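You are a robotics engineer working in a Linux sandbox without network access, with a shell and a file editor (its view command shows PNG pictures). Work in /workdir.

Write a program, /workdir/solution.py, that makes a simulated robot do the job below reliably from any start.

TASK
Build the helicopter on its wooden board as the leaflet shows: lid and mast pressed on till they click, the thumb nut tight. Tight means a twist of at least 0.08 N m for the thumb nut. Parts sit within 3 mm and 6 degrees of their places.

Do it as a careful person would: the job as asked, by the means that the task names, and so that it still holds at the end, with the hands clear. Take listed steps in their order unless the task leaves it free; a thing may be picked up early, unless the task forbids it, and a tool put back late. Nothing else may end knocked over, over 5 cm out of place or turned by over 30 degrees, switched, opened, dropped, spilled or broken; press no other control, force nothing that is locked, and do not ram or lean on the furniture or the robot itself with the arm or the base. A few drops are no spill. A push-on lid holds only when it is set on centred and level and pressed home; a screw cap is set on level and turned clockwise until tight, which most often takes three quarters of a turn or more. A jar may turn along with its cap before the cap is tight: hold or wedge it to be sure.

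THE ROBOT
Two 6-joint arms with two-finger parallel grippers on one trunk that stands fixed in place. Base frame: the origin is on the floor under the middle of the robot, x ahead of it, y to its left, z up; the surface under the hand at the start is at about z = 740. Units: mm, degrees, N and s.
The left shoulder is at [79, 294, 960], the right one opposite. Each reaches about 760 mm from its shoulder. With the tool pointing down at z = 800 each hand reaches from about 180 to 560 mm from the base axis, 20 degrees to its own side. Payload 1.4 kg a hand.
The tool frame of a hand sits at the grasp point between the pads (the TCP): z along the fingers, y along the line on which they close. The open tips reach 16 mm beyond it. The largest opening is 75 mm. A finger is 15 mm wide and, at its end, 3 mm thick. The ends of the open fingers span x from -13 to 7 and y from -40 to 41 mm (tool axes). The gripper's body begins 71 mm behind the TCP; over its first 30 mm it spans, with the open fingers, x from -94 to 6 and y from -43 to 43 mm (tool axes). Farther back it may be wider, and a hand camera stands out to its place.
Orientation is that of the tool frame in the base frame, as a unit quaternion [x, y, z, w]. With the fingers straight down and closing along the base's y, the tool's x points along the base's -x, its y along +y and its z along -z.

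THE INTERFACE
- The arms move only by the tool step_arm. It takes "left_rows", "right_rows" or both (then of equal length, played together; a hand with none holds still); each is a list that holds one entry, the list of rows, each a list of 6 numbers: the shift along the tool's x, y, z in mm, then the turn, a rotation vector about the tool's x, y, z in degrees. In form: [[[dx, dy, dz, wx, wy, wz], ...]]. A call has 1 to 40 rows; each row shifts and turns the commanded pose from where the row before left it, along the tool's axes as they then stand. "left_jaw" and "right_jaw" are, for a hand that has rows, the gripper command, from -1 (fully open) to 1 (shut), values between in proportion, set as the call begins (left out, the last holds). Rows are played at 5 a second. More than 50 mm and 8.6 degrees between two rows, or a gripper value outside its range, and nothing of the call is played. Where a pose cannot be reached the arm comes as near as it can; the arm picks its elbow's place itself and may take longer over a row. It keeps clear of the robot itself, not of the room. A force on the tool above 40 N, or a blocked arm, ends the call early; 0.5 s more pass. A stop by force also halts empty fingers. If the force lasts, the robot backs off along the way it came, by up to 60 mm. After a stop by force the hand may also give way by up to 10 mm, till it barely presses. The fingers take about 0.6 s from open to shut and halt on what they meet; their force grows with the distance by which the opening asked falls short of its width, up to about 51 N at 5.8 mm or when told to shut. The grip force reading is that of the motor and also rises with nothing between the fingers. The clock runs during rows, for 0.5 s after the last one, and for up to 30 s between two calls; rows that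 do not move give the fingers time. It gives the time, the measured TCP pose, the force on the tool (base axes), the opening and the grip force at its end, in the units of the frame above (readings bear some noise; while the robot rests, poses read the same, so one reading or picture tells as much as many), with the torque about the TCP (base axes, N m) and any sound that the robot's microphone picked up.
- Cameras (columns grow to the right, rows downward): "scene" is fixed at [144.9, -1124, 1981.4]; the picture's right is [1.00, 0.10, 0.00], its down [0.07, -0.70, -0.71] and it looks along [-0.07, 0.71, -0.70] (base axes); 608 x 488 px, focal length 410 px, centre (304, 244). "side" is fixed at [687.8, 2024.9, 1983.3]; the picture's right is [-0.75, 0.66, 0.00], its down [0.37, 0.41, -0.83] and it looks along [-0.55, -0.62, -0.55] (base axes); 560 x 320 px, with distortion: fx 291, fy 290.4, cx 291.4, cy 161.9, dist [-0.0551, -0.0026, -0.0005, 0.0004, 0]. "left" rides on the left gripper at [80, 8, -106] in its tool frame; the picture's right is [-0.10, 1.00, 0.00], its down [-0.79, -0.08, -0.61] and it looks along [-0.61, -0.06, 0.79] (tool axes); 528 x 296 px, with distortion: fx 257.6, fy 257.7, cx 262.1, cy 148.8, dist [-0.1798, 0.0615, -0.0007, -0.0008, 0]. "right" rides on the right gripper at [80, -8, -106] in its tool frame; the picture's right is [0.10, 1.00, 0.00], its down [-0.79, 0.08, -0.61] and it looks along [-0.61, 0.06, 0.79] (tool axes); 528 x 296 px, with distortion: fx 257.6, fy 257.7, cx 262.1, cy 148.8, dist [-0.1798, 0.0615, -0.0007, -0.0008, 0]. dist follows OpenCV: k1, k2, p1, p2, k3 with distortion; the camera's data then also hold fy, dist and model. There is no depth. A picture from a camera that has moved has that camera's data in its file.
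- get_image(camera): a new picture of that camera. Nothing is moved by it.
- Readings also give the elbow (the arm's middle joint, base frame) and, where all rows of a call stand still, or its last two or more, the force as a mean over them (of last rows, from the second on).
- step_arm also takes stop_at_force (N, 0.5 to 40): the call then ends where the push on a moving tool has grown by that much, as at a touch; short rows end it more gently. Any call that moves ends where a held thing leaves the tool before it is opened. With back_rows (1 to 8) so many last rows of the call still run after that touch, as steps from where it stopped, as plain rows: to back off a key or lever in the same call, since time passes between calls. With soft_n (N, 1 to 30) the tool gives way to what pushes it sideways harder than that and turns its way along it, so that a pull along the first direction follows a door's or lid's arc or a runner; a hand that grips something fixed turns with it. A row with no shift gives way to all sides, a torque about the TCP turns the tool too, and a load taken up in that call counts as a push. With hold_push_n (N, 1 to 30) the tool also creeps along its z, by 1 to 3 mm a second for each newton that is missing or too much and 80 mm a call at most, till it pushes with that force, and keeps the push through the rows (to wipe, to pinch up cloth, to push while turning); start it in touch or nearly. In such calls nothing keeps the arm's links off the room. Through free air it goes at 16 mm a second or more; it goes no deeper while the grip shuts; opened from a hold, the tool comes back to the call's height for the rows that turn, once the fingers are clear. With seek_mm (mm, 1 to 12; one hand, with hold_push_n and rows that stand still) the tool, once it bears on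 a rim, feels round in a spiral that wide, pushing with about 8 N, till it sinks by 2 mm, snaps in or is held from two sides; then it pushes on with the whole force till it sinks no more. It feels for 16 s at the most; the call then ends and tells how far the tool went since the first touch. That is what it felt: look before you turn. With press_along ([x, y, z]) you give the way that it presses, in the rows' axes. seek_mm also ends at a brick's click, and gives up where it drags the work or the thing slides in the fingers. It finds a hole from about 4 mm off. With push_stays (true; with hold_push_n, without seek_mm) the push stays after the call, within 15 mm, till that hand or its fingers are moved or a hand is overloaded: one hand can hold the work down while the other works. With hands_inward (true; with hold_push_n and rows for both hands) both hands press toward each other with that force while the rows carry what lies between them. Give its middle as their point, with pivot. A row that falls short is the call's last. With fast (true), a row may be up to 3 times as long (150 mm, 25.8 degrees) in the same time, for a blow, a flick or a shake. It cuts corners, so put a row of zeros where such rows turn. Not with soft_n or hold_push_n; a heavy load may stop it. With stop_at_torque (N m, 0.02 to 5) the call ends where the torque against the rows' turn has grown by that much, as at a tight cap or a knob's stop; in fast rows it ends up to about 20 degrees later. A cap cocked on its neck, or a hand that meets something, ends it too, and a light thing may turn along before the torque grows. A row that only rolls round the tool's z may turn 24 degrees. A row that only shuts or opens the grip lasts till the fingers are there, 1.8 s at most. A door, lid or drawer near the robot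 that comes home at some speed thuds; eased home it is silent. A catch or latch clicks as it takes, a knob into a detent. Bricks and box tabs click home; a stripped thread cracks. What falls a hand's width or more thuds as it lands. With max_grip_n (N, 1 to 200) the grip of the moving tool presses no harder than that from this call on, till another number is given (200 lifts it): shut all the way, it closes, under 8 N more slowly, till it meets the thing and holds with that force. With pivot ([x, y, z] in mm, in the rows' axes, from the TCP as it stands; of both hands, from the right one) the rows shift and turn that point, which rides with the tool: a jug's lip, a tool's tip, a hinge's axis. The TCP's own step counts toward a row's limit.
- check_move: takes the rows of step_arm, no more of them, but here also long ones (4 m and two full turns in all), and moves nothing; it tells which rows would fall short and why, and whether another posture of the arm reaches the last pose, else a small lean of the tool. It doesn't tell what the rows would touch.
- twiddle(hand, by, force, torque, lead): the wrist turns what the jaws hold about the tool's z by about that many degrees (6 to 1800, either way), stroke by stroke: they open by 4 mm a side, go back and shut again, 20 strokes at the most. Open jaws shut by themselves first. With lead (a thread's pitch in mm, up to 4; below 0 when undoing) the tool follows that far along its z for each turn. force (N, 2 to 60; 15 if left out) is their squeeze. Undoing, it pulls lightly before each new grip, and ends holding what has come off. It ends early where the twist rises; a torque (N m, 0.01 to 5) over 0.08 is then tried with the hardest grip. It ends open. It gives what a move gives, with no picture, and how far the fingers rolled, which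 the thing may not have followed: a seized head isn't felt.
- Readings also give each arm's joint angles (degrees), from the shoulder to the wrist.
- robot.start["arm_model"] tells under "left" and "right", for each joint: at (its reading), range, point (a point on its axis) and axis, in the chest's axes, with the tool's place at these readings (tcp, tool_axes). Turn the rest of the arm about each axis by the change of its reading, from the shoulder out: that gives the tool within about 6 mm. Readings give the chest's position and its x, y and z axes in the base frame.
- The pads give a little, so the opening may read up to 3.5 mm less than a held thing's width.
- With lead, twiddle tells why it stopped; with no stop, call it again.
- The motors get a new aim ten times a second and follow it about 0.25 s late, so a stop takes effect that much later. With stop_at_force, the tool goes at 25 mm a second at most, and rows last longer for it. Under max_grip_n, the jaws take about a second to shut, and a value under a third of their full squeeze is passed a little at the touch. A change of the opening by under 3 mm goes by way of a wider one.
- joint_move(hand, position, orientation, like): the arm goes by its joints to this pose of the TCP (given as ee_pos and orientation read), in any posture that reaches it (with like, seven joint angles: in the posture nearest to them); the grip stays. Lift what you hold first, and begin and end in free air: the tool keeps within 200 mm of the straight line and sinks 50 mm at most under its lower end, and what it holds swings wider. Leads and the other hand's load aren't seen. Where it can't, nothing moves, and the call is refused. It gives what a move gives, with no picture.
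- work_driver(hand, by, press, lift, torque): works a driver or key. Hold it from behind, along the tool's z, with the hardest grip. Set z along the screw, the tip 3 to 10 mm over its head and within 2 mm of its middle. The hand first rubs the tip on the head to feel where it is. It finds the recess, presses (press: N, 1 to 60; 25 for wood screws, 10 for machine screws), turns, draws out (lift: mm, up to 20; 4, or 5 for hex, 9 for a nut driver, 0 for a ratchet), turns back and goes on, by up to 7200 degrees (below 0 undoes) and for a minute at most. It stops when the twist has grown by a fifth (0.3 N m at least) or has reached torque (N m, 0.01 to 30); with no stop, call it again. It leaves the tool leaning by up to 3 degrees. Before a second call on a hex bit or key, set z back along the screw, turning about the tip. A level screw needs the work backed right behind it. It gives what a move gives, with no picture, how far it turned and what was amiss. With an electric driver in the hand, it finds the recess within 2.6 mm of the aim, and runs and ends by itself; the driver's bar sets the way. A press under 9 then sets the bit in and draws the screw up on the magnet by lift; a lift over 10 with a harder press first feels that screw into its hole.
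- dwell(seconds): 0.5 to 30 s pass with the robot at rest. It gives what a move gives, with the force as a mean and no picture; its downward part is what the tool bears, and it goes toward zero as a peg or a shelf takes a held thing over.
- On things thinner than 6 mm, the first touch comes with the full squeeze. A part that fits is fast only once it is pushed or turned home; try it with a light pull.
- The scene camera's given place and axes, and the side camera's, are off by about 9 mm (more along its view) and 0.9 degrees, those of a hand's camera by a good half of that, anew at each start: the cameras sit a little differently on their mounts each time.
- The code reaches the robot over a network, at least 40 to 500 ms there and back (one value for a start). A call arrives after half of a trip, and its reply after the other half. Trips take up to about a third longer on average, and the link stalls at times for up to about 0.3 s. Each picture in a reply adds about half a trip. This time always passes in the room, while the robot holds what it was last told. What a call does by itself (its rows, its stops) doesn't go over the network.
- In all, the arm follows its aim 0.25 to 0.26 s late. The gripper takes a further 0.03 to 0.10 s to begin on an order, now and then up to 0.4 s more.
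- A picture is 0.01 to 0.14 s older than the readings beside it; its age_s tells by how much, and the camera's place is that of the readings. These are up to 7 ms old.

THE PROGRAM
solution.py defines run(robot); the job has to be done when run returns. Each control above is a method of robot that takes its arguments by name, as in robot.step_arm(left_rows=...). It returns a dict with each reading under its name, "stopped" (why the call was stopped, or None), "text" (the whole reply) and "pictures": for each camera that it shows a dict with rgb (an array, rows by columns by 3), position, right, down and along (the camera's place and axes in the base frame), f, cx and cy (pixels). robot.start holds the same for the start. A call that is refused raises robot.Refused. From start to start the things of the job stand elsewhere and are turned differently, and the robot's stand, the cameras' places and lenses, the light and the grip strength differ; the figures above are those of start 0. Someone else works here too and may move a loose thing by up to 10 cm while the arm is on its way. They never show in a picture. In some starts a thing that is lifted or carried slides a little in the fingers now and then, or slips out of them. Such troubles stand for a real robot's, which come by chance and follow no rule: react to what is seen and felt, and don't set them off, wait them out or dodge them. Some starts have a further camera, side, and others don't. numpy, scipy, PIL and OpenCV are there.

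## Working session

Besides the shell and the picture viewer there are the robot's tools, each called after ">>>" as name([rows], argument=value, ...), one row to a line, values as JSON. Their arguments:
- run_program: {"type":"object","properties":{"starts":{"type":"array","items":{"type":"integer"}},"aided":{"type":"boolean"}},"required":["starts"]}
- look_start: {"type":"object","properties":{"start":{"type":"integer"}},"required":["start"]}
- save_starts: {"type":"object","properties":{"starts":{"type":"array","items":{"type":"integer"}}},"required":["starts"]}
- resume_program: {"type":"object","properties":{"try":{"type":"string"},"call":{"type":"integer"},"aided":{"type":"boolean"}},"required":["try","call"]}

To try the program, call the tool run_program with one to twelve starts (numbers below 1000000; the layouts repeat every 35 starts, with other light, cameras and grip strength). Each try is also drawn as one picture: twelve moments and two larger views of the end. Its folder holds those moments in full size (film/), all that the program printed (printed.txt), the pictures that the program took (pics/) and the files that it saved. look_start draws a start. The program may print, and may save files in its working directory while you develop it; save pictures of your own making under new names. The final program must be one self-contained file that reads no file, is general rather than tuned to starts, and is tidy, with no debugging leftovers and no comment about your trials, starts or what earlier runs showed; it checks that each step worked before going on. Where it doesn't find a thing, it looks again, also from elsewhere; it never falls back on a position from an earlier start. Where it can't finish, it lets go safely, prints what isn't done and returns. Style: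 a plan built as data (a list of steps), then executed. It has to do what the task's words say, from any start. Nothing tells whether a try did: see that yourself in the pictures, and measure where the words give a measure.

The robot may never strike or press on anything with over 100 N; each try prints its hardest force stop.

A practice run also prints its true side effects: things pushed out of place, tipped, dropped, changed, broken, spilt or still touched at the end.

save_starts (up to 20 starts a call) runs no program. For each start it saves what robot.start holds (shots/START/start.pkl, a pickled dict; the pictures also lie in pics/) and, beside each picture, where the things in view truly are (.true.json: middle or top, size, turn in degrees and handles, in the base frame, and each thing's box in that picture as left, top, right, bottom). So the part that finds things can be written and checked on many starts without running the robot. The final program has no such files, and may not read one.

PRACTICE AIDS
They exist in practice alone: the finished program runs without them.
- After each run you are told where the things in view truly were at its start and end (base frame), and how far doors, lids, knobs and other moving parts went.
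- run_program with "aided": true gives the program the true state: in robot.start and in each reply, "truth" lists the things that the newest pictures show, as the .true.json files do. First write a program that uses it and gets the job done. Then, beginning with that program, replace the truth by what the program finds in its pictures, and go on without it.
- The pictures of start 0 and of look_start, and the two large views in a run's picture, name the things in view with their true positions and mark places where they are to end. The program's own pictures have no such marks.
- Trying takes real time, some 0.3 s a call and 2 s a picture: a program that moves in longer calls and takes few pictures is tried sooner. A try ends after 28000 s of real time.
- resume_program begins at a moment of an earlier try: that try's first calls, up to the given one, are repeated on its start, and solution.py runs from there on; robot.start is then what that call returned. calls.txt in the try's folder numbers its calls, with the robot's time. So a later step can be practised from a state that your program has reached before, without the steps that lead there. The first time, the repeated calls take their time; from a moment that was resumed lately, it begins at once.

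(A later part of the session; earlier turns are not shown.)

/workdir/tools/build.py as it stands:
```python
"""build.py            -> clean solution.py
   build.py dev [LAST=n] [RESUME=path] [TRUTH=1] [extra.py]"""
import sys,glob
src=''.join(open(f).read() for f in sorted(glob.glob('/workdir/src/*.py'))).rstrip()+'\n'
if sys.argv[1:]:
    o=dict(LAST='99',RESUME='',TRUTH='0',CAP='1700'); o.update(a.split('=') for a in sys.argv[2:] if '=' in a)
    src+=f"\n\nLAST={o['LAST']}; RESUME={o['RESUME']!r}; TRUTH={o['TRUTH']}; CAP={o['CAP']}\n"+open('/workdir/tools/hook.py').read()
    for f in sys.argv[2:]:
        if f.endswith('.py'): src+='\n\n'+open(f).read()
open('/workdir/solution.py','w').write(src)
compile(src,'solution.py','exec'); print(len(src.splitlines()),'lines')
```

>>> resume_program(try="021_start124", call=860, aided=true)

```text
start 124: the program ran to its end; ended at 1836 s after 25 calls; force stops 0; side effects: none; picture: runs/022_start124/film.png
truly, at the start (base frame, mm): fuselage middle [189.0, -37.0, 762.0], turned 154.0 degrees; flight cell middle [284.0, 201.0, 765.0], turned 5.0 degrees; flight cell middle [319.0, 288.0, 765.0], turned -94.0 degrees; landing leg middle [443.0, 280.0, 789.0], turned 161.0 degrees; landing leg middle [431.0, 244.0, 789.0], turned 161.0 degrees; landing leg middle [418.0, 208.0, 789.0], turned 161.0 degrees; landing leg middle [406.0, 172.0, 789.0], turned 161.0 degrees; red rotor middle [495.0, -400.0, 748.0], turned -97.0 degrees; blue rotor middle [419.0, -387.0, 748.0], turned -92.0 degrees; mast spacer middle [235.0, -467.0, 748.0], turned -104.0 degrees; solar panel middle [325.0, -393.0, 748.0], turned 97.0 degrees; fuselage lid middle [205.0, 50.0, 757.0], turned 18.0 degrees;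 rotor mast middle [207.0, -255.0, 802.0], turned -62.0 degrees; thumb nut middle [216.0, -374.0, 747.0], turned -134.0 degrees; leg holder middle [471.0, 210.0, 787.0], turned -109.0 degrees; build board middle [365.0, -70.0, 765.0], turned -90.0 degrees
truly, at the end (base frame, mm): fuselage middle [365.0, -70.0, 804.0], turned 90.0 degrees; flight cell middle [365.0, -58.0, 811.0], turned -91.0 degrees; flight cell middle [364.0, -81.0, 811.0], turned 90.0 degrees; landing leg middle [317.0, -116.0, 810.0], turned -136.0 degrees; landing leg middle [318.0, -23.0, 810.0], turned 135.0 degrees; landing leg middle [411.0, -117.0, 810.0], turned -46.0 degrees; landing leg middle [412.0, -24.0, 810.0], turned 44.0 degrees; red rotor middle [365.0, -70.0, 883.0], turned 105.0 degrees; blue rotor middle [364.0, -70.0, 915.0], turned -147.0 degrees; mast spacer middle [365.0, -70.0, 931.0], turned 29.0 degrees; solar panel middle [365.0, -70.0, 947.0], turned 176.0 degrees; fuselage lid middle [365.0, -70.0, 839.0], turned 90.0 degrees; rotor mast middle [365.0, -70.0, 905.0], turned -179.0 degrees; thumb nut middle [365.0, -70.0, 963.0], turned 61.0 degrees; build board middle [365.0, -70.0, 765.0], turned -90.0 degrees; helicopter leaflet middle [700.0, -101.0, 873.0], turned -87.0 degrees
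grip {'snap': 2, 'pop': 0} [-0. -0.  1.] 0.0 mast 3.3 m0.58 n41 lid -0.4 m0.71 n9 fuselage 0.0 m0.00 n0 board -0.4 m0.83 n40
up3 {'snap': 2, 'pop': 0} [-3. -1. -4.] 2.7 mast 1.8 m0.64 n23 lid 0.4 m0.69 n10 fuselage 0.0 m0.00 n0 board -0.1 m0.85 n39
up6 {'snap': 2, 'pop': 0} [-3. -3. -3.] 5.0 mast 2.2 m0.67 n22 lid 0.9 m0.77 n8 fuselage 0.0 m0.00 n0 board -0.2 m0.80 n40
up9 {'snap': 2, 'pop': 0} [-2. -3. -4.] 8.1 mast 5.0 m0.45 n32 lid 2.3 m0.00 n0 fuselage 0.0 m0.00 n0 board 0.7 m0.84 n37
down3 {'snap': 2, 'pop': 0} [ 1.  1. -1.] 2.3 mast 1.7 m0.69 n23 lid 0.3 m0.74 n8 fuselage 0.0 m0.00 n0 board 0.2 m0.87 n39
down0 {'snap': 2, 'pop': 0} [-1. -1.  4.] 0.7 mast 0.5 m0.57 n26 lid -0.3 m0.69 n10 fuselage 0.0 m0.00 n0 board -1.0 m0.84 n40
down-2 {'snap': 2, 'pop': 0} [1. 0. 5.] 0.4 mast 0.2 m0.50 n29 lid 6.3 m0.73 n11 fuselage 0.0 m0.00 n0 board -1.2 m0.86 n40
open {'snap': 2, 'pop': 0} [0. 0. 1.] -1.4 mast -1.7 m0.42 n27 lid -0.2 m0.78 n15 fuselage 0.0 m0.00 n0 board -0.9 m0.85 n41
back {'snap': 2, 'pop': 0} [-3. -4. -2.] 43.4 mast 6.0 m0.29 n20 lid -0.3 m0.00 n0 fuselage 0.0 m0.00 n0 board 1.8 m0.73 n56
```

```bash
cd /workdir; ls -la --time-style=full-iso runs/022_start124 | head -8
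```

```text
total 1456
drwxr-xr-x  4 agent agent    4096 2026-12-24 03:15:25.223201149 +0000 .
drwxr-xr-x 64 agent agent    4096 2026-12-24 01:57:05.591029382 +0000 ..
-rw-r--r--  1 agent agent   19132 1970-01-01 00:00:00.000000000 +0000 calls.txt
drwxr-xr-x  2 agent agent    4096 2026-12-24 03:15:25.207201149 +0000 film
-rw-r--r--  1 agent agent 1236938 1970-01-01 00:00:00.000000000 +0000 film.png
-rw-r--r--  1 agent agent   88292 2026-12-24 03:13:47.439197576 +0000 log.pkl
drwxr-xr-x  2 agent agent    4096 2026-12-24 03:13:47.434519803 +0000 pics
```

```bash
cd /workdir && wc -l src/*.py tools/*.py && python tools/build.py && wc -l solution.py
```

```text
   104 src/a_geom.py
   143 src/b_shape.py
   188 src/c_vision.py
   186 src/d_parts.py
    88 src/e_kin.py
   171 src/f_world.py
   181 src/g_arm.py
   202 src/h_bench.py
   271 src/i_route.py
   221 src/j_find.py
   483 src/k_skills.py
    59 src/l_main.py
    50 tools/base.py
    11 tools/build.py
    29 tools/dev.py
     9 tools/ed.py
    92 tools/fake.py
    96 tools/hook.py
    17 tools/lay.py
    39 tools/log.py
    28 tools/mklay.py
    17 tools/moment.py
    17 tools/mont.py
    19 tools/names.py
    13 tools/notes.py
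    14 tools/picks.py
    18 tools/replay.py
    45 tools/shapefit.py
     9 tools/state.py
    15 tools/sur.py
     9 tools/trace.py
    14 tools/yaws.py
  2858 total
2297 lines
2297 solution.py
```

```bash
cd /workdir && cat src/l_main.py
```

```text
# ---------------------------------------------------------------- the plan

# A part goes to the pose `at` in the frame of its base. It first touches `depth` mm above that, and may slide the last `drop` mm.
# Held up on a rim, it is felt in within `seek` mm. It is pressed on till `clicks` catches hold in all.
Step = collections.namedtuple("Step", "part base at depth drop seek clicks", defaults=(None, None, 0, 0, 0, 0))

ASSEMBLY = [
    Step("fuselage", "board", flat(0, 0, CRADLE_FLOOR, 90), 8, seek=3),
    *(Step("cell", "fuselage", flat(x, 0, 4), 40, 20, seek=3) for x in (11.8, -11.8)),
    Step("lid", "fuselage", flat(0, 0, 38), 15, clicks=1),
    *(Step("leg", "lid", flat(0, 0, 0, yaw) @ flat(PEG_RADIUS, 0, -60), 12, 6, seek=3) for yaw in (-45, -135, 45, 135)),
    Step("mast", "lid", flat(0, 0, 22, -90), 14, clicks=2),
    Step("red rotor", "mast", flat(0, 0, 32, -75), 92, 30),
    Step("spacer", "mast", flat(0, 0, 48), 76, 30),
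    Step("blue rotor", "mast", flat(0, 0, 64, 35), 60, 30),
    Step("spacer", "mast", flat(0, 0, 80), 44, 25),
    Step("panel", "mast", flat(0, 0, 96), 28, 12),
    Step("nut", "mast", flat(0, 0, 120), 4),
]
PLAN = [
    (survey, Step("kit")),
    *((lay_out, step) for step in ASSEMBLY[-4:]),
    *((attach, step) for step in ASSEMBLY),
    (tighten, Step("nut", "mast", flat(0, 0, 112.6), clicks=2)),
]


def carry_out(bench, action, step):
    troubles = 0
    for _ in range(16):
        try:
            if action(bench, step):
                return True
        except (Trouble, ValueError) as trouble:
            print(f"Trouble: {trouble}.")
            troubles += 1
            if troubles > 4:
                break
    return False


def clear_hands(bench):
    for arm in bench.arms:
        try:
            withdraw(bench, arm)
        except Trouble as trouble:
            print(f"Trouble: {trouble}.")


def run(robot):
    bench = Bench(robot)
    for number, (action, step) in enumerate(PLAN):
        if not carry_out(bench, action, step):
            clear_hands(bench)
            if action is not lay_out:
                print("Not done:", ", ".join(f"{action.__name__} the {step.part}" for action, step in PLAN[number:]))
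                return
    clear_hands(bench)
    print("The helicopter is built." if bench.latched() >= step.clicks else "Not done: the lid or the mast has not clicked home.")
```

```bash
cd /workdir && cat src/k_skills.py
```

```text
# ---------------------------------------------------------------- handling parts


def check_grip(arm):
    """Makes sure that the jaws still hold their load."""
    if not -4.5 < arm.opening - arm.hold.width < 2.5:
        thing, arm.load = arm.load, None
        thing.ride(thing.room)
        thing.known, thing.guided, thing.match = False, False, 0.0
        raise Trouble(f"the {thing.name} is not in the jaws, which stand at {arm.opening:.1f} mm")


def notice_slide(bench, arm, pad):
    """Takes it that the load has slid down in the jaws if the last picture shows it clearly better there."""
    thing, closing = arm.load, arm.tool.T[:3, 1]
    leeway, down = carry(inv(pad)) * (2.2, 0.3, 2.2, 1, 5, 1), closing * closing[2] - UP
    held = bench.trial(arm, thing, thing.T, leeway / 4)
    if held.match < 0.5:
        fits = [bench.trial(arm, thing, shifted(thing.T, distance * down), leeway) for distance in (4, 10, 16, 22)]
        slid = max(fits, key=lambda fit: fit.match * (fit.seen > max(0.7 * held.seen, 18)))
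        if slid.match > max(held.match + 0.18, 0.45) and ((thing.T - slid.T) @ pad)[2, 3] > 3.5:
            print(f"The {thing.name} has slid in the jaws.")
            thing.local = inv(arm.tool.T) @ slid.T
            thing.loosen((2, 0.2, 2, 1, 4, 1), pad)


def look_at_load(bench, arm, *watchers, roll=1.2):
    """Finds how the load sits in the jaws."""
    thing = arm.load
    check_grip(arm)
    pad = inv(thing.local) @ pose(PAD)
    spindle = pad[:3, 3], pad[:3, :3] @ arm.hold.spindle
    thing.loosen((0.3, 0.05, 0.3, 0.2, 0.5, 0.2), pad)
    thing.unroll(roll * (thing.kind.period > 0), *spindle)
    arm.picture()
    notice_slide(bench, arm, pad)
    found = bench.study(arm, thing) + [bench.look(eye, thing)[0] for eye in watchers]
    if False in found:
        thing.loosen((3, 0.2, 3, 2, 8, 2), pad)
        thing.unroll(10 * (thing.kind.period > 0), *spindle)
        found = [bench.fit(eye, thing) for eye in (arm, *watchers)]
    return True in found


def grasp(bench, hold, thing):
    """Closes the jaws on a thing, looking at it on the way."""
    arm, giver, planned = hold.arm, bench.holding(thing), thing.T
    bench.make_way(bench.other(arm), thing.T @ hold.grasp)
    bench.travel(arm, backed(thing.T @ hold.grasp, APPROACH), hold.width + PICK_SLACK)
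    for distance in (18, 6):
        if giver:
            look_at_load(bench, giver)
        found, = bench.look(arm, thing)
        if found is False or norm(thing.T[:3, 3] - planned[:3, 3]) > 25:
            arm.glide(backed(arm.tool.T, 30 * (distance < 18)))
            thing.match = bench.carrier(thing).match = 0.0
            raise Trouble(f"the {thing.name} is not where it was")
        arm.glide(backed(thing.T @ hold.grasp, distance))
    arm.settle(thing.T @ hold.grasp)
    arm.jaws(0)
    if not -4.5 < arm.opening - hold.width < 2.5:
        width = arm.opening
        arm.jaws(hold.width + PICK_SLACK)
        arm.glide(backed(arm.tool.T, APPROACH))
        thing.match = bench.carrier(thing).match = 0.0
        raise Trouble(f"the jaws missed the {thing.name} and stood at {width:.1f} mm")
    pad = hold.grasp @ pose(PAD)
    thing.ride(arm.tool)
    thing.loosen((0.7, 1.5, 0.7, 1.5, 1.5, 1.5), pad)
    thing.pin(arm.tool, inv(hold.grasp), (3, 0.25, 3, 1, 4, 1), pad)
    arm.load, arm.hold = thing, hold


def take(bench, hold, thing):
    """Takes a thing from where it rests, or from the other hand."""
    arm, giver, on_peg = hold.arm, bench.holding(thing), thing.parent is bench.holder
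    with arm.trying(thing.T @ hold.grasp):
        grasp(bench, hold, thing)
        if giver:
            let_go(giver, PICK_SLACK)
        elif on_peg:
            draw_off(bench, arm)
        elif not thing.guided:
            arm.glide(raised(arm.tool.T, thing.lift), 5)
        look_at_load(bench, arm, roll=5)


def draw_off(bench, arm):
    """Draws a leg off its peg. If the holder comes along, it is set down again and let go."""
    leg, holder, start = arm.load, bench.holder, arm.tool.T
    on_holder = inv(holder.T) @ leg.T
    arm.wiggle(start, 20)
    for _ in range(2):
        holder.loosen((0.7, 0.7, 0, 0, 0, 0.5))
        if bench.look(arm, holder)[0] is not False and arm.tool.T[2, 3] - start[2, 3] > 14:
            arm.glide(raised(start, leg.lift), 5)
            return
        arm.wiggle(raised(start, 20), 0.1, 4)
    arm.glide(start, 3, learn=0)
    let_go(arm, PICK_SLACK)
    leg.put(holder, on_holder, (0.4, 0.4, 0.3, 0.5, 0.5, 1.5))
    holder.loosen((5, 5, 0, 0, 0, 4))
    bench.look(arm, holder)
    raise Trouble("the leg did not come off its peg")


def let_go(arm, slack):
    """Opens the jaws and draws them back."""
    thing, arm.load = arm.load, None
    if thing.parent is arm.tool:
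        thing.ride(thing.room)
    arm.jaws(arm.hold.width + slack)
    arm.glide(backed(arm.tool.T, APPROACH), 6)


def set_down(bench, arm, T):
    """Puts the load on the table."""
    thing = arm.load
    bench.travel(arm, raised(T, 25) @ inv(thing.local))
    look_at_load(bench, arm)
    for height in (13, 7, 2.5, -1.5):
        arm.glide(raised(T, height) @ inv(thing.local), 4, learn=0.6 * (height > 10))
        if thing.T[2, 3] - T[2, 3] > height + 4.5:
            break
    lain = pose((*thing.T[:2, 3], T[2, 3]), turn((0, 0, yaw_of(thing.T @ inv(T)))) @ T[:3, :3])
    let_go(arm, PICK_SLACK)
    thing.lies_at(lain, 2.5, 4)
    bench.look(arm, thing)


def withdraw(bench, arm):
    """Lays down what the arm still holds, and parks it."""
    if arm.load and arm.load.guided:
        let_go(arm, RELEASE_SLACK)
    elif arm.load:
        set_down(bench, arm, resting_place(bench, arm))
    bench.park(arm)


def draw_in(bench, thing):
    """Drags a thing that no grasp reaches toward a shoulder."""
    arm, hold, shifts = drag_for(bench, thing)
    with arm.trying(thing.T @ hold):
        bench.make_way(bench.other(arm), thing.T @ hold)
        bench.travel(arm, shy_of(thing.T @ hold, 30), DRAG_OPENING)
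        for distance in (12, 4, 0):
            if bench.look(arm, thing)[0] is False:
                arm.glide(shy_of(thing.T @ hold, 30))
                raise Trouble(f"the {thing.name} is not where it was")
            arm.glide(shy_of(thing.T @ hold, distance), 5, learn=0.6 * (distance > 0))
        if thing.kind.period:
            arm.jaws(0)
            arm.glide(shifted(arm.tool.T, shifts[-1]), 4, learn=0)
            arm.jaws(DRAG_OPENING)
        else:
            arm.bear_down(7, *(shifted(thing.T @ hold, shift) for shift in [shifts[0], shifts[0], *shifts]))
        arm.glide(raised(arm.tool.T, 12), 4, learn=0)
        arm.glide(shy_of(arm.tool.T, 25))
    skew = wrap(np.degrees(np.arctan2(hold[1, 1], hold[0, 1])), 90)
    thing.lies_at(shifted(thing.T, shifts[-1]) @ flat(0, 0, 0, skew), 10, 20)
    thing.match = 0.0


def press(bench, arm, clicks, seat):
    """Pushes straight down, the harder bit by bit, until so many catches hold. The seat gives the tool's pose at the touch."""
    for force in range(4, 33, 4):
        if bench.latched() < clicks:
            arm.bear_down(force, seat())
    arm.bear_down(0, seat())
    arm.tool.read(arm.q, 2.0)


class Fitting:
    """The putting of an arm's load into its place."""

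    def __init__(self, bench, hold, step, base):
        self.bench, self.arm, self.thing, self.drop = bench, hold.arm, hold.arm.load, hold.drop
        self.step, self.base, self.end = step, base, hold.drop or -2
        self.watchers, self.aside = [], np.zeros(3)
        self.thing.rename(flat(0, 0, 0, -hold.spin))

    def tool_at(self, height):
        return shifted(self.base.T @ self.step.at, self.aside + height * self.base.T[:3, 2]) @ inv(self.thing.local)

    def miss(self):
        """How far the part is from its place: shift and turn in the place's axes, taken at its socket."""
        socket = pose(self.thing.kind.socket * UP)
        miss = gap(shifted(self.base.T @ self.step.at, self.aside) @ socket, self.thing.T @ socket)
        return miss * np.r_[np.ones(5), self.thing.kind.period > 0]

    def go(self, height, stride=3.0, **options):
        self.arm.glide(self.tool_at(height), stride, **options)

    def look(self):
        look_at_load(self.bench, self.arm, *self.watchers)

    def approach(self):
        """Brings the part over its place, and the other hand's camera to the side of it."""
        bench, arm, depth = self.bench, self.arm, self.step.depth
        bench.travel(arm, self.tool_at(depth + HOVER))
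        self.look()
        watcher, joint = bench.other(arm), apply(self.base.T @ self.step.at, (0, 0, depth + self.thing.kind.socket))
        sweep = [body for T in (self.tool_at(depth), self.tool_at(self.drop), backed(self.tool_at(self.drop), APPROACH))
                 for body in gripper(T, WIDEST) + arm.links(arm.tool.readings_for(T))]
        if not watcher.load and bench.watch(watcher, joint, [self.base, self.thing], joint - arm.camera.T[:3, 3], sweep):
            self.watchers = [watcher]
            bench.look(watcher, self.base, self.thing)

    def align(self):
        """Centres the part just above its first touch. The last steps all lead down, which keeps the joints' play on one side."""
        depth = self.step.depth
        for above in (13, 8, 4.5):
            self.go(depth + above, 4)
            if above < 10:
                self.look()
        for tolerance in (0.7, 0.8, 1.0, 1.2, 1.5):
            self.go(depth + 2)
            if norm(self.miss()[:2]) < tolerance:
                break
            self.go(depth + 9, 8, learn=0)
            self.go(depth + 5, learn=0.3)

    def lower(self):
        """Lowers the part in short steps, to the end height or until it is held up. Tells the height it got to."""
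        arm, height, free = self.arm, self.step.depth + 2, self.arm.force[2]
        while height > self.end:
            entering = height > self.step.depth - 7
            heights = np.linspace(height, max(self.end, height - (2 if entering else 9)), 2 if entering else 4)[1:]
            arm.play([arm.tool.readings_for(self.tool_at(h)) for h in heights], learn=0)
            height = heights[-1]
            lag = self.miss()[2] - height
            if lag > 4.5 or (lag > 2 and arm.force[2] - free > 4.5):
                break
        return self.miss()[2]

    def feel(self, height):
        """Feels for the guide with the part standing on its rim. Tells the height it got to."""
        self.go(height + 1.5, learn=0)
        self.arm.seek(self.step.seek)
        self.arm.tool.read(self.arm.q, 2.0)
        return self.miss()[2]

    def work_down(self, height):
        """Sways the part down its guide for as long as it yields. Tells the height it got to."""
        while self.end + 5 < height < self.step.depth - 4:
            self.arm.wiggle(self.tool_at(height - 2), max(self.end + 2 - height, -12))
            before, height = height, self.miss()[2]
            if height > before - 3:
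                break
        return height

    def enter(self):
        """Gets the part into its guide and down to where it is let go. Where it is held up, it is tried a little aside."""
        depth = self.step.depth
        rim = depth - min(3.5, depth / 2)
        for aside in ((0, 0), (0, 0), (1.1, 0), (-0.55, 1), (-0.55, -1)):
            self.aside = np.r_[aside, 0.0]
            self.align()
            height = self.lower()
            if self.step.seek and height > rim:
                height = self.feel(height)
            height = self.work_down(height)
            if height < min(rim, max(self.end + 5, self.step.drop + 4)):
                self.look()
                if norm(self.miss()[:2]) < 4 and self.miss()[2] < depth - min(2, depth / 3):
                    self.aside = np.zeros(3)
                    return
            print(f"The {self.thing.name} was held up {height:.1f} mm above its place.")
            if height < depth - 2:
                self.arm.wiggle(self.tool_at(height), depth + 3 - height)
            self.go(depth + 17, 5)
            self.arm.tool.read(self.arm.q, 2.0)
        self.go(depth + HOVER)
        raise Trouble(f"the {self.thing.name} does not go in")

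    def touch_up(self):
        """Turns a part that is already in its guide the right way, and brings it down."""
        height = max(self.miss()[2], self.drop)
        for _ in range(2):
            self.go(height, learn=0)
            self.look()
        self.work_down(height)
        self.go(self.end, learn=0)

    def seated(self, leeway):
        """Looks whether the part, let go, sits in its place. None tells that it is not seen there."""
        thing, limit = self.thing, 1.0 if self.thing.fittings < 3 else 1.25
        thing.put(self.base, self.step.at, leeway * np.array([0.7, 0.7, 3 + self.drop / 2, 1.5, 1.5, 3 * thing.kind.shows_turn]))
        if True not in [self.bench.look(eye, thing)[0] for eye in (self.arm, *self.watchers)]:
            return None
        miss = self.miss()
        return norm(miss[:3]) < 2.6 * limit and norm(miss[3:5]) < 4 * limit and (abs(miss[5]) < 4 * limit or self.base.name != "mast")

    def confirm(self):
        """Makes sure that the part sits in its place, if need be by a look from elsewhere, and that its catch holds."""
        bench, arm, thing, step = self.bench, self.arm, self.thing, self.step
        thing.fittings += 1
        seated = self.seated(1)
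        if not seated and bench.watch(arm, apply(thing.T, thing.shape.middle), [thing], arm.view.T[:3, 2], []):
            seated = self.seated(3)
        if seated is None:
            thing.guided, thing.match = False, 0.0
            with contextlib.suppress(Trouble):
                find(bench, thing)
            seated = thing.parent is self.base
            print(f"The {thing.name} does not show in its place, " + ("nor elsewhere." if seated else "but on the table."))
        miss = self.miss()
        thing.guided = norm(miss[:2]) < 4 and miss[2] < step.depth - 2 and norm(miss[3:5]) < 12
        if not seated:
            raise Trouble(f"the {thing.name} does not sit in its place")
        if bench.latched() < step.clicks and thing.fittings < 3:
            raise Trouble(f"the {thing.name} has not clicked")
        thing.pin(self.base, step.at, (0.6, 0.6, 0.4, 0.5, 0.5, 10))
        thing.built = True

    def run(self):
        if self.thing.guided:
            self.touch_up()
        else:
            self.approach()
            self.enter()
            self.thing.guided = True
            if self.miss()[2] < self.drop - 3:
                self.go(self.drop, learn=0)
        if self.step.clicks:
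            press(self.bench, self.arm, self.step.clicks, lambda: self.tool_at(max(self.miss()[2] - 1, 0)))
        let_go(self.arm, RELEASE_SLACK)
        self.confirm()


class Screwing:
    """The turning of the nut on the mast. The hand leans toward its shoulder and swings round the mast, stroke by stroke."""
    OPENING, TWIST = 40.0, 0.13

    def __init__(self, bench, step):
        self.bench, self.step, self.nut, self.mast = bench, step, bench.named(step.part)[0], bench.named(step.base)[0]
        _, self.arm, self.lean, self.headings = min((self.longest_stroke(arm, lean) for arm in bench.arms for lean in range(0, 55, 9)),
                                                    key=lambda stroke: stroke[0])
        if len(self.headings) < 5:
            raise Trouble("the nut cannot be reached for turning")

    def tool_at(self, heading, lean, sink=0.0):
        return flat(*apply(self.nut.T, (0, 0, 9 - sink)), heading) @ pose(R=turn((0, -lean, 0)) @ DOWN) @ pose(-PAD)

    def longest_stroke(self, arm, lean):
        """A cost, and the headings in clockwise order, of an arm's best stroke at a lean."""
        headings, fixtures = np.arange(180, -180, -4), self.bench.fixtures(self.nut)
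        tools = np.array([self.tool_at(heading, lean) for heading in headings])
        margins = np.min([arm.chain.margin(arm.tool.roughly_for(tools @ pose(-d * UP))) + d / 10 for d in (0, APPROACH)], axis=0)
        free = [margin > 9 and arm.room_at(T, self.OPENING, fixtures, reach=3) > 1.5 for margin, T in zip(margins, tools)]
        stroke = max((list(run) for good, run in itertools.groupby(range(len(free)), free.__getitem__) if good), key=len, default=[])
        while len(stroke) > 29:
            stroke.pop(0 if margins[stroke[0]] < margins[stroke[-1]] else -1)
        return lean / 6 - len(stroke) + 3 * np.sum(arm.shunning(tools[stroke[:1]])), arm, lean, headings[stroke]

    def swing(self, headings, sink=0.0, **options):
        return self.arm.play([self.arm.tool.readings_for(self.tool_at(h, self.lean, sink)) for h in headings], **options)

    def look(self):
        """Tells how far the nut has yet to go down."""
        for leeway in ((0.15, 0.15, 0.6, 0.1, 0.1, 0), (3, 3, 3, 2, 2, 0)):
            self.nut.loosen(leeway)
            if self.bench.look(self.arm, self.nut)[0]:
                return (inv(self.mast.T @ self.step.at) @ self.nut.T)[2, 3]
        raise Trouble("the nut is not on the mast")

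    def grip(self, force):
        self.arm.settle(self.tool_at(self.headings[0], self.lean), 1.0)
        self.arm.play([], 0, rest=7, learn=0, max_grip_n=force)
        if not -4.5 < self.arm.opening - 28 < 2.5:
            raise Trouble(f"the jaws missed the nut and stood at {self.arm.opening:.1f} mm")

    def stroke(self, force):
        """Grips the nut, turns it, lets go and swings back. Tells whether it withstood the twist."""
        arm = self.arm
        self.grip(force)
        stopped = self.swing(self.headings[1:], 0.5, learn=0, stop_at_torque=self.TWIST)
        arm.play([], self.OPENING, rest=3, learn=0)
        heading = yaw_of(arm.tool.T @ inv(self.tool_at(0, self.lean)))
        self.swing([h for h in self.headings[::2][::-1] if h > heading] or self.headings[:1])
        return stopped is not None

    def turn_home(self):
        """Turns the nut until it has withstood the twist three times in a row. A grip that slips there is made firmer."""
        force, stops = 16, 0
        for _ in range(3600 // np.ptp(self.headings) + 6):
            left = self.look()
            stops = stops + 1 if self.stroke(force) else 0
            if stops == 3 and left < 2.5:
                return
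            force = min(force + 3 * (left < 0.5 and not stops), 28)
        raise Trouble("the nut does not come tight")

    def run(self):
        bench, arm = self.bench, self.arm
        bench.park(bench.other(arm))
        bench.travel(arm, backed(self.tool_at(self.headings[0], self.lean), APPROACH), self.OPENING)
        try:
            self.look()
            arm.glide(backed(self.tool_at(self.headings[0], self.lean), 8))
            self.turn_home()
            if bench.latched() < self.step.clicks:
                self.grip(40)
                press(bench, arm, self.step.clicks, lambda: self.tool_at(self.headings[0], self.lean, 1))
        finally:
            arm.jaws(self.OPENING)
            arm.glide(backed(arm.tool.T, APPROACH), 6)


def tighten(bench, step):
    screwing = Screwing(bench, step)
    with screwing.arm.trying(screwing.tool_at(screwing.headings[0], screwing.lean)):
        screwing.run()
    return True


def locate(bench, thing):
    """Makes sure that it is known where a thing lies, and how it is turned."""
    if bench.carrier(thing).match < MATCHED and not bench.holding(thing):
        find(bench, bench.carrier(thing))
    if not thing.oriented:
        orient(bench, thing)


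def prepare(bench, thing, step, goal, coming=()):
    """The grasp that serves both to take a part and to fit it. While there is none, it moves the part a stage on instead."""
    hold, place, takeover = next_move(bench, thing, step, goal, coming)
    if hold is None:
        return draw_in(bench, thing)
    if place is None:
        return hold
    if hold.arm.load is not thing:
        take(bench, hold, thing)
    thing.relays += 1
    with hold.arm.trying(place @ hold.grasp):
        if thing.kind.stands:
            set_down(bench, hold.arm, place)
        else:
            bench.travel(hold.arm, place @ inv(thing.local))
            take(bench, takeover, thing)


def advance(bench, thing, step, base):
    """Makes one move toward a step's end: passes the part on, takes it, or fits it. Tells whether the step is done."""
    locate(bench, thing)
    goal = base.T @ step.at
    hold = prepare(bench, thing, step, goal)
    if hold is None:
        return False
    if hold.arm.load is not thing:
        take(bench, hold, thing)
        if not thing.guided:
            return False
    with hold.arm.trying(goal @ flat(0, 0, 0, hold.spin) @ hold.grasp):
        Fitting(bench, hold, step, base).run()
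    return True


def attach(bench, step):
    """Goes on with the part that is under way, or else with the nearest of those that have given the least trouble."""
    base, = bench.named(step.base)
    thing = min((t for t in bench.named(step.part) if not t.built),
                key=lambda t: (not (bench.holding(t) or t.guided), t.setbacks, not t.known, norm((t.T - base.T @ step.at)[:3, 3])))
    try:
        return advance(bench, thing, step, base)
    except Trouble:
        thing.setbacks += 1
        raise


def lay_out(bench, step):
    """Moves a part that the rotors would later put out of reach. Tells whether none such is left."""
    poses, coming = {"board": bench.board.T}, []
    for earlier in [*itertools.takewhile(lambda other: other is not step, ASSEMBLY), step]:
        poses[earlier.part] = poses[earlier.base] @ earlier.at
        coming.append((KINDS[earlier.part].shape, poses[earlier.part]))
    for thing in sorted(bench.named(step.part), key=lambda t: not bench.holding(t)):
        locate(bench, thing)
        if prepare(bench, thing, step, poses[step.part], coming[:-1]) is None:
            return False
    return True
```

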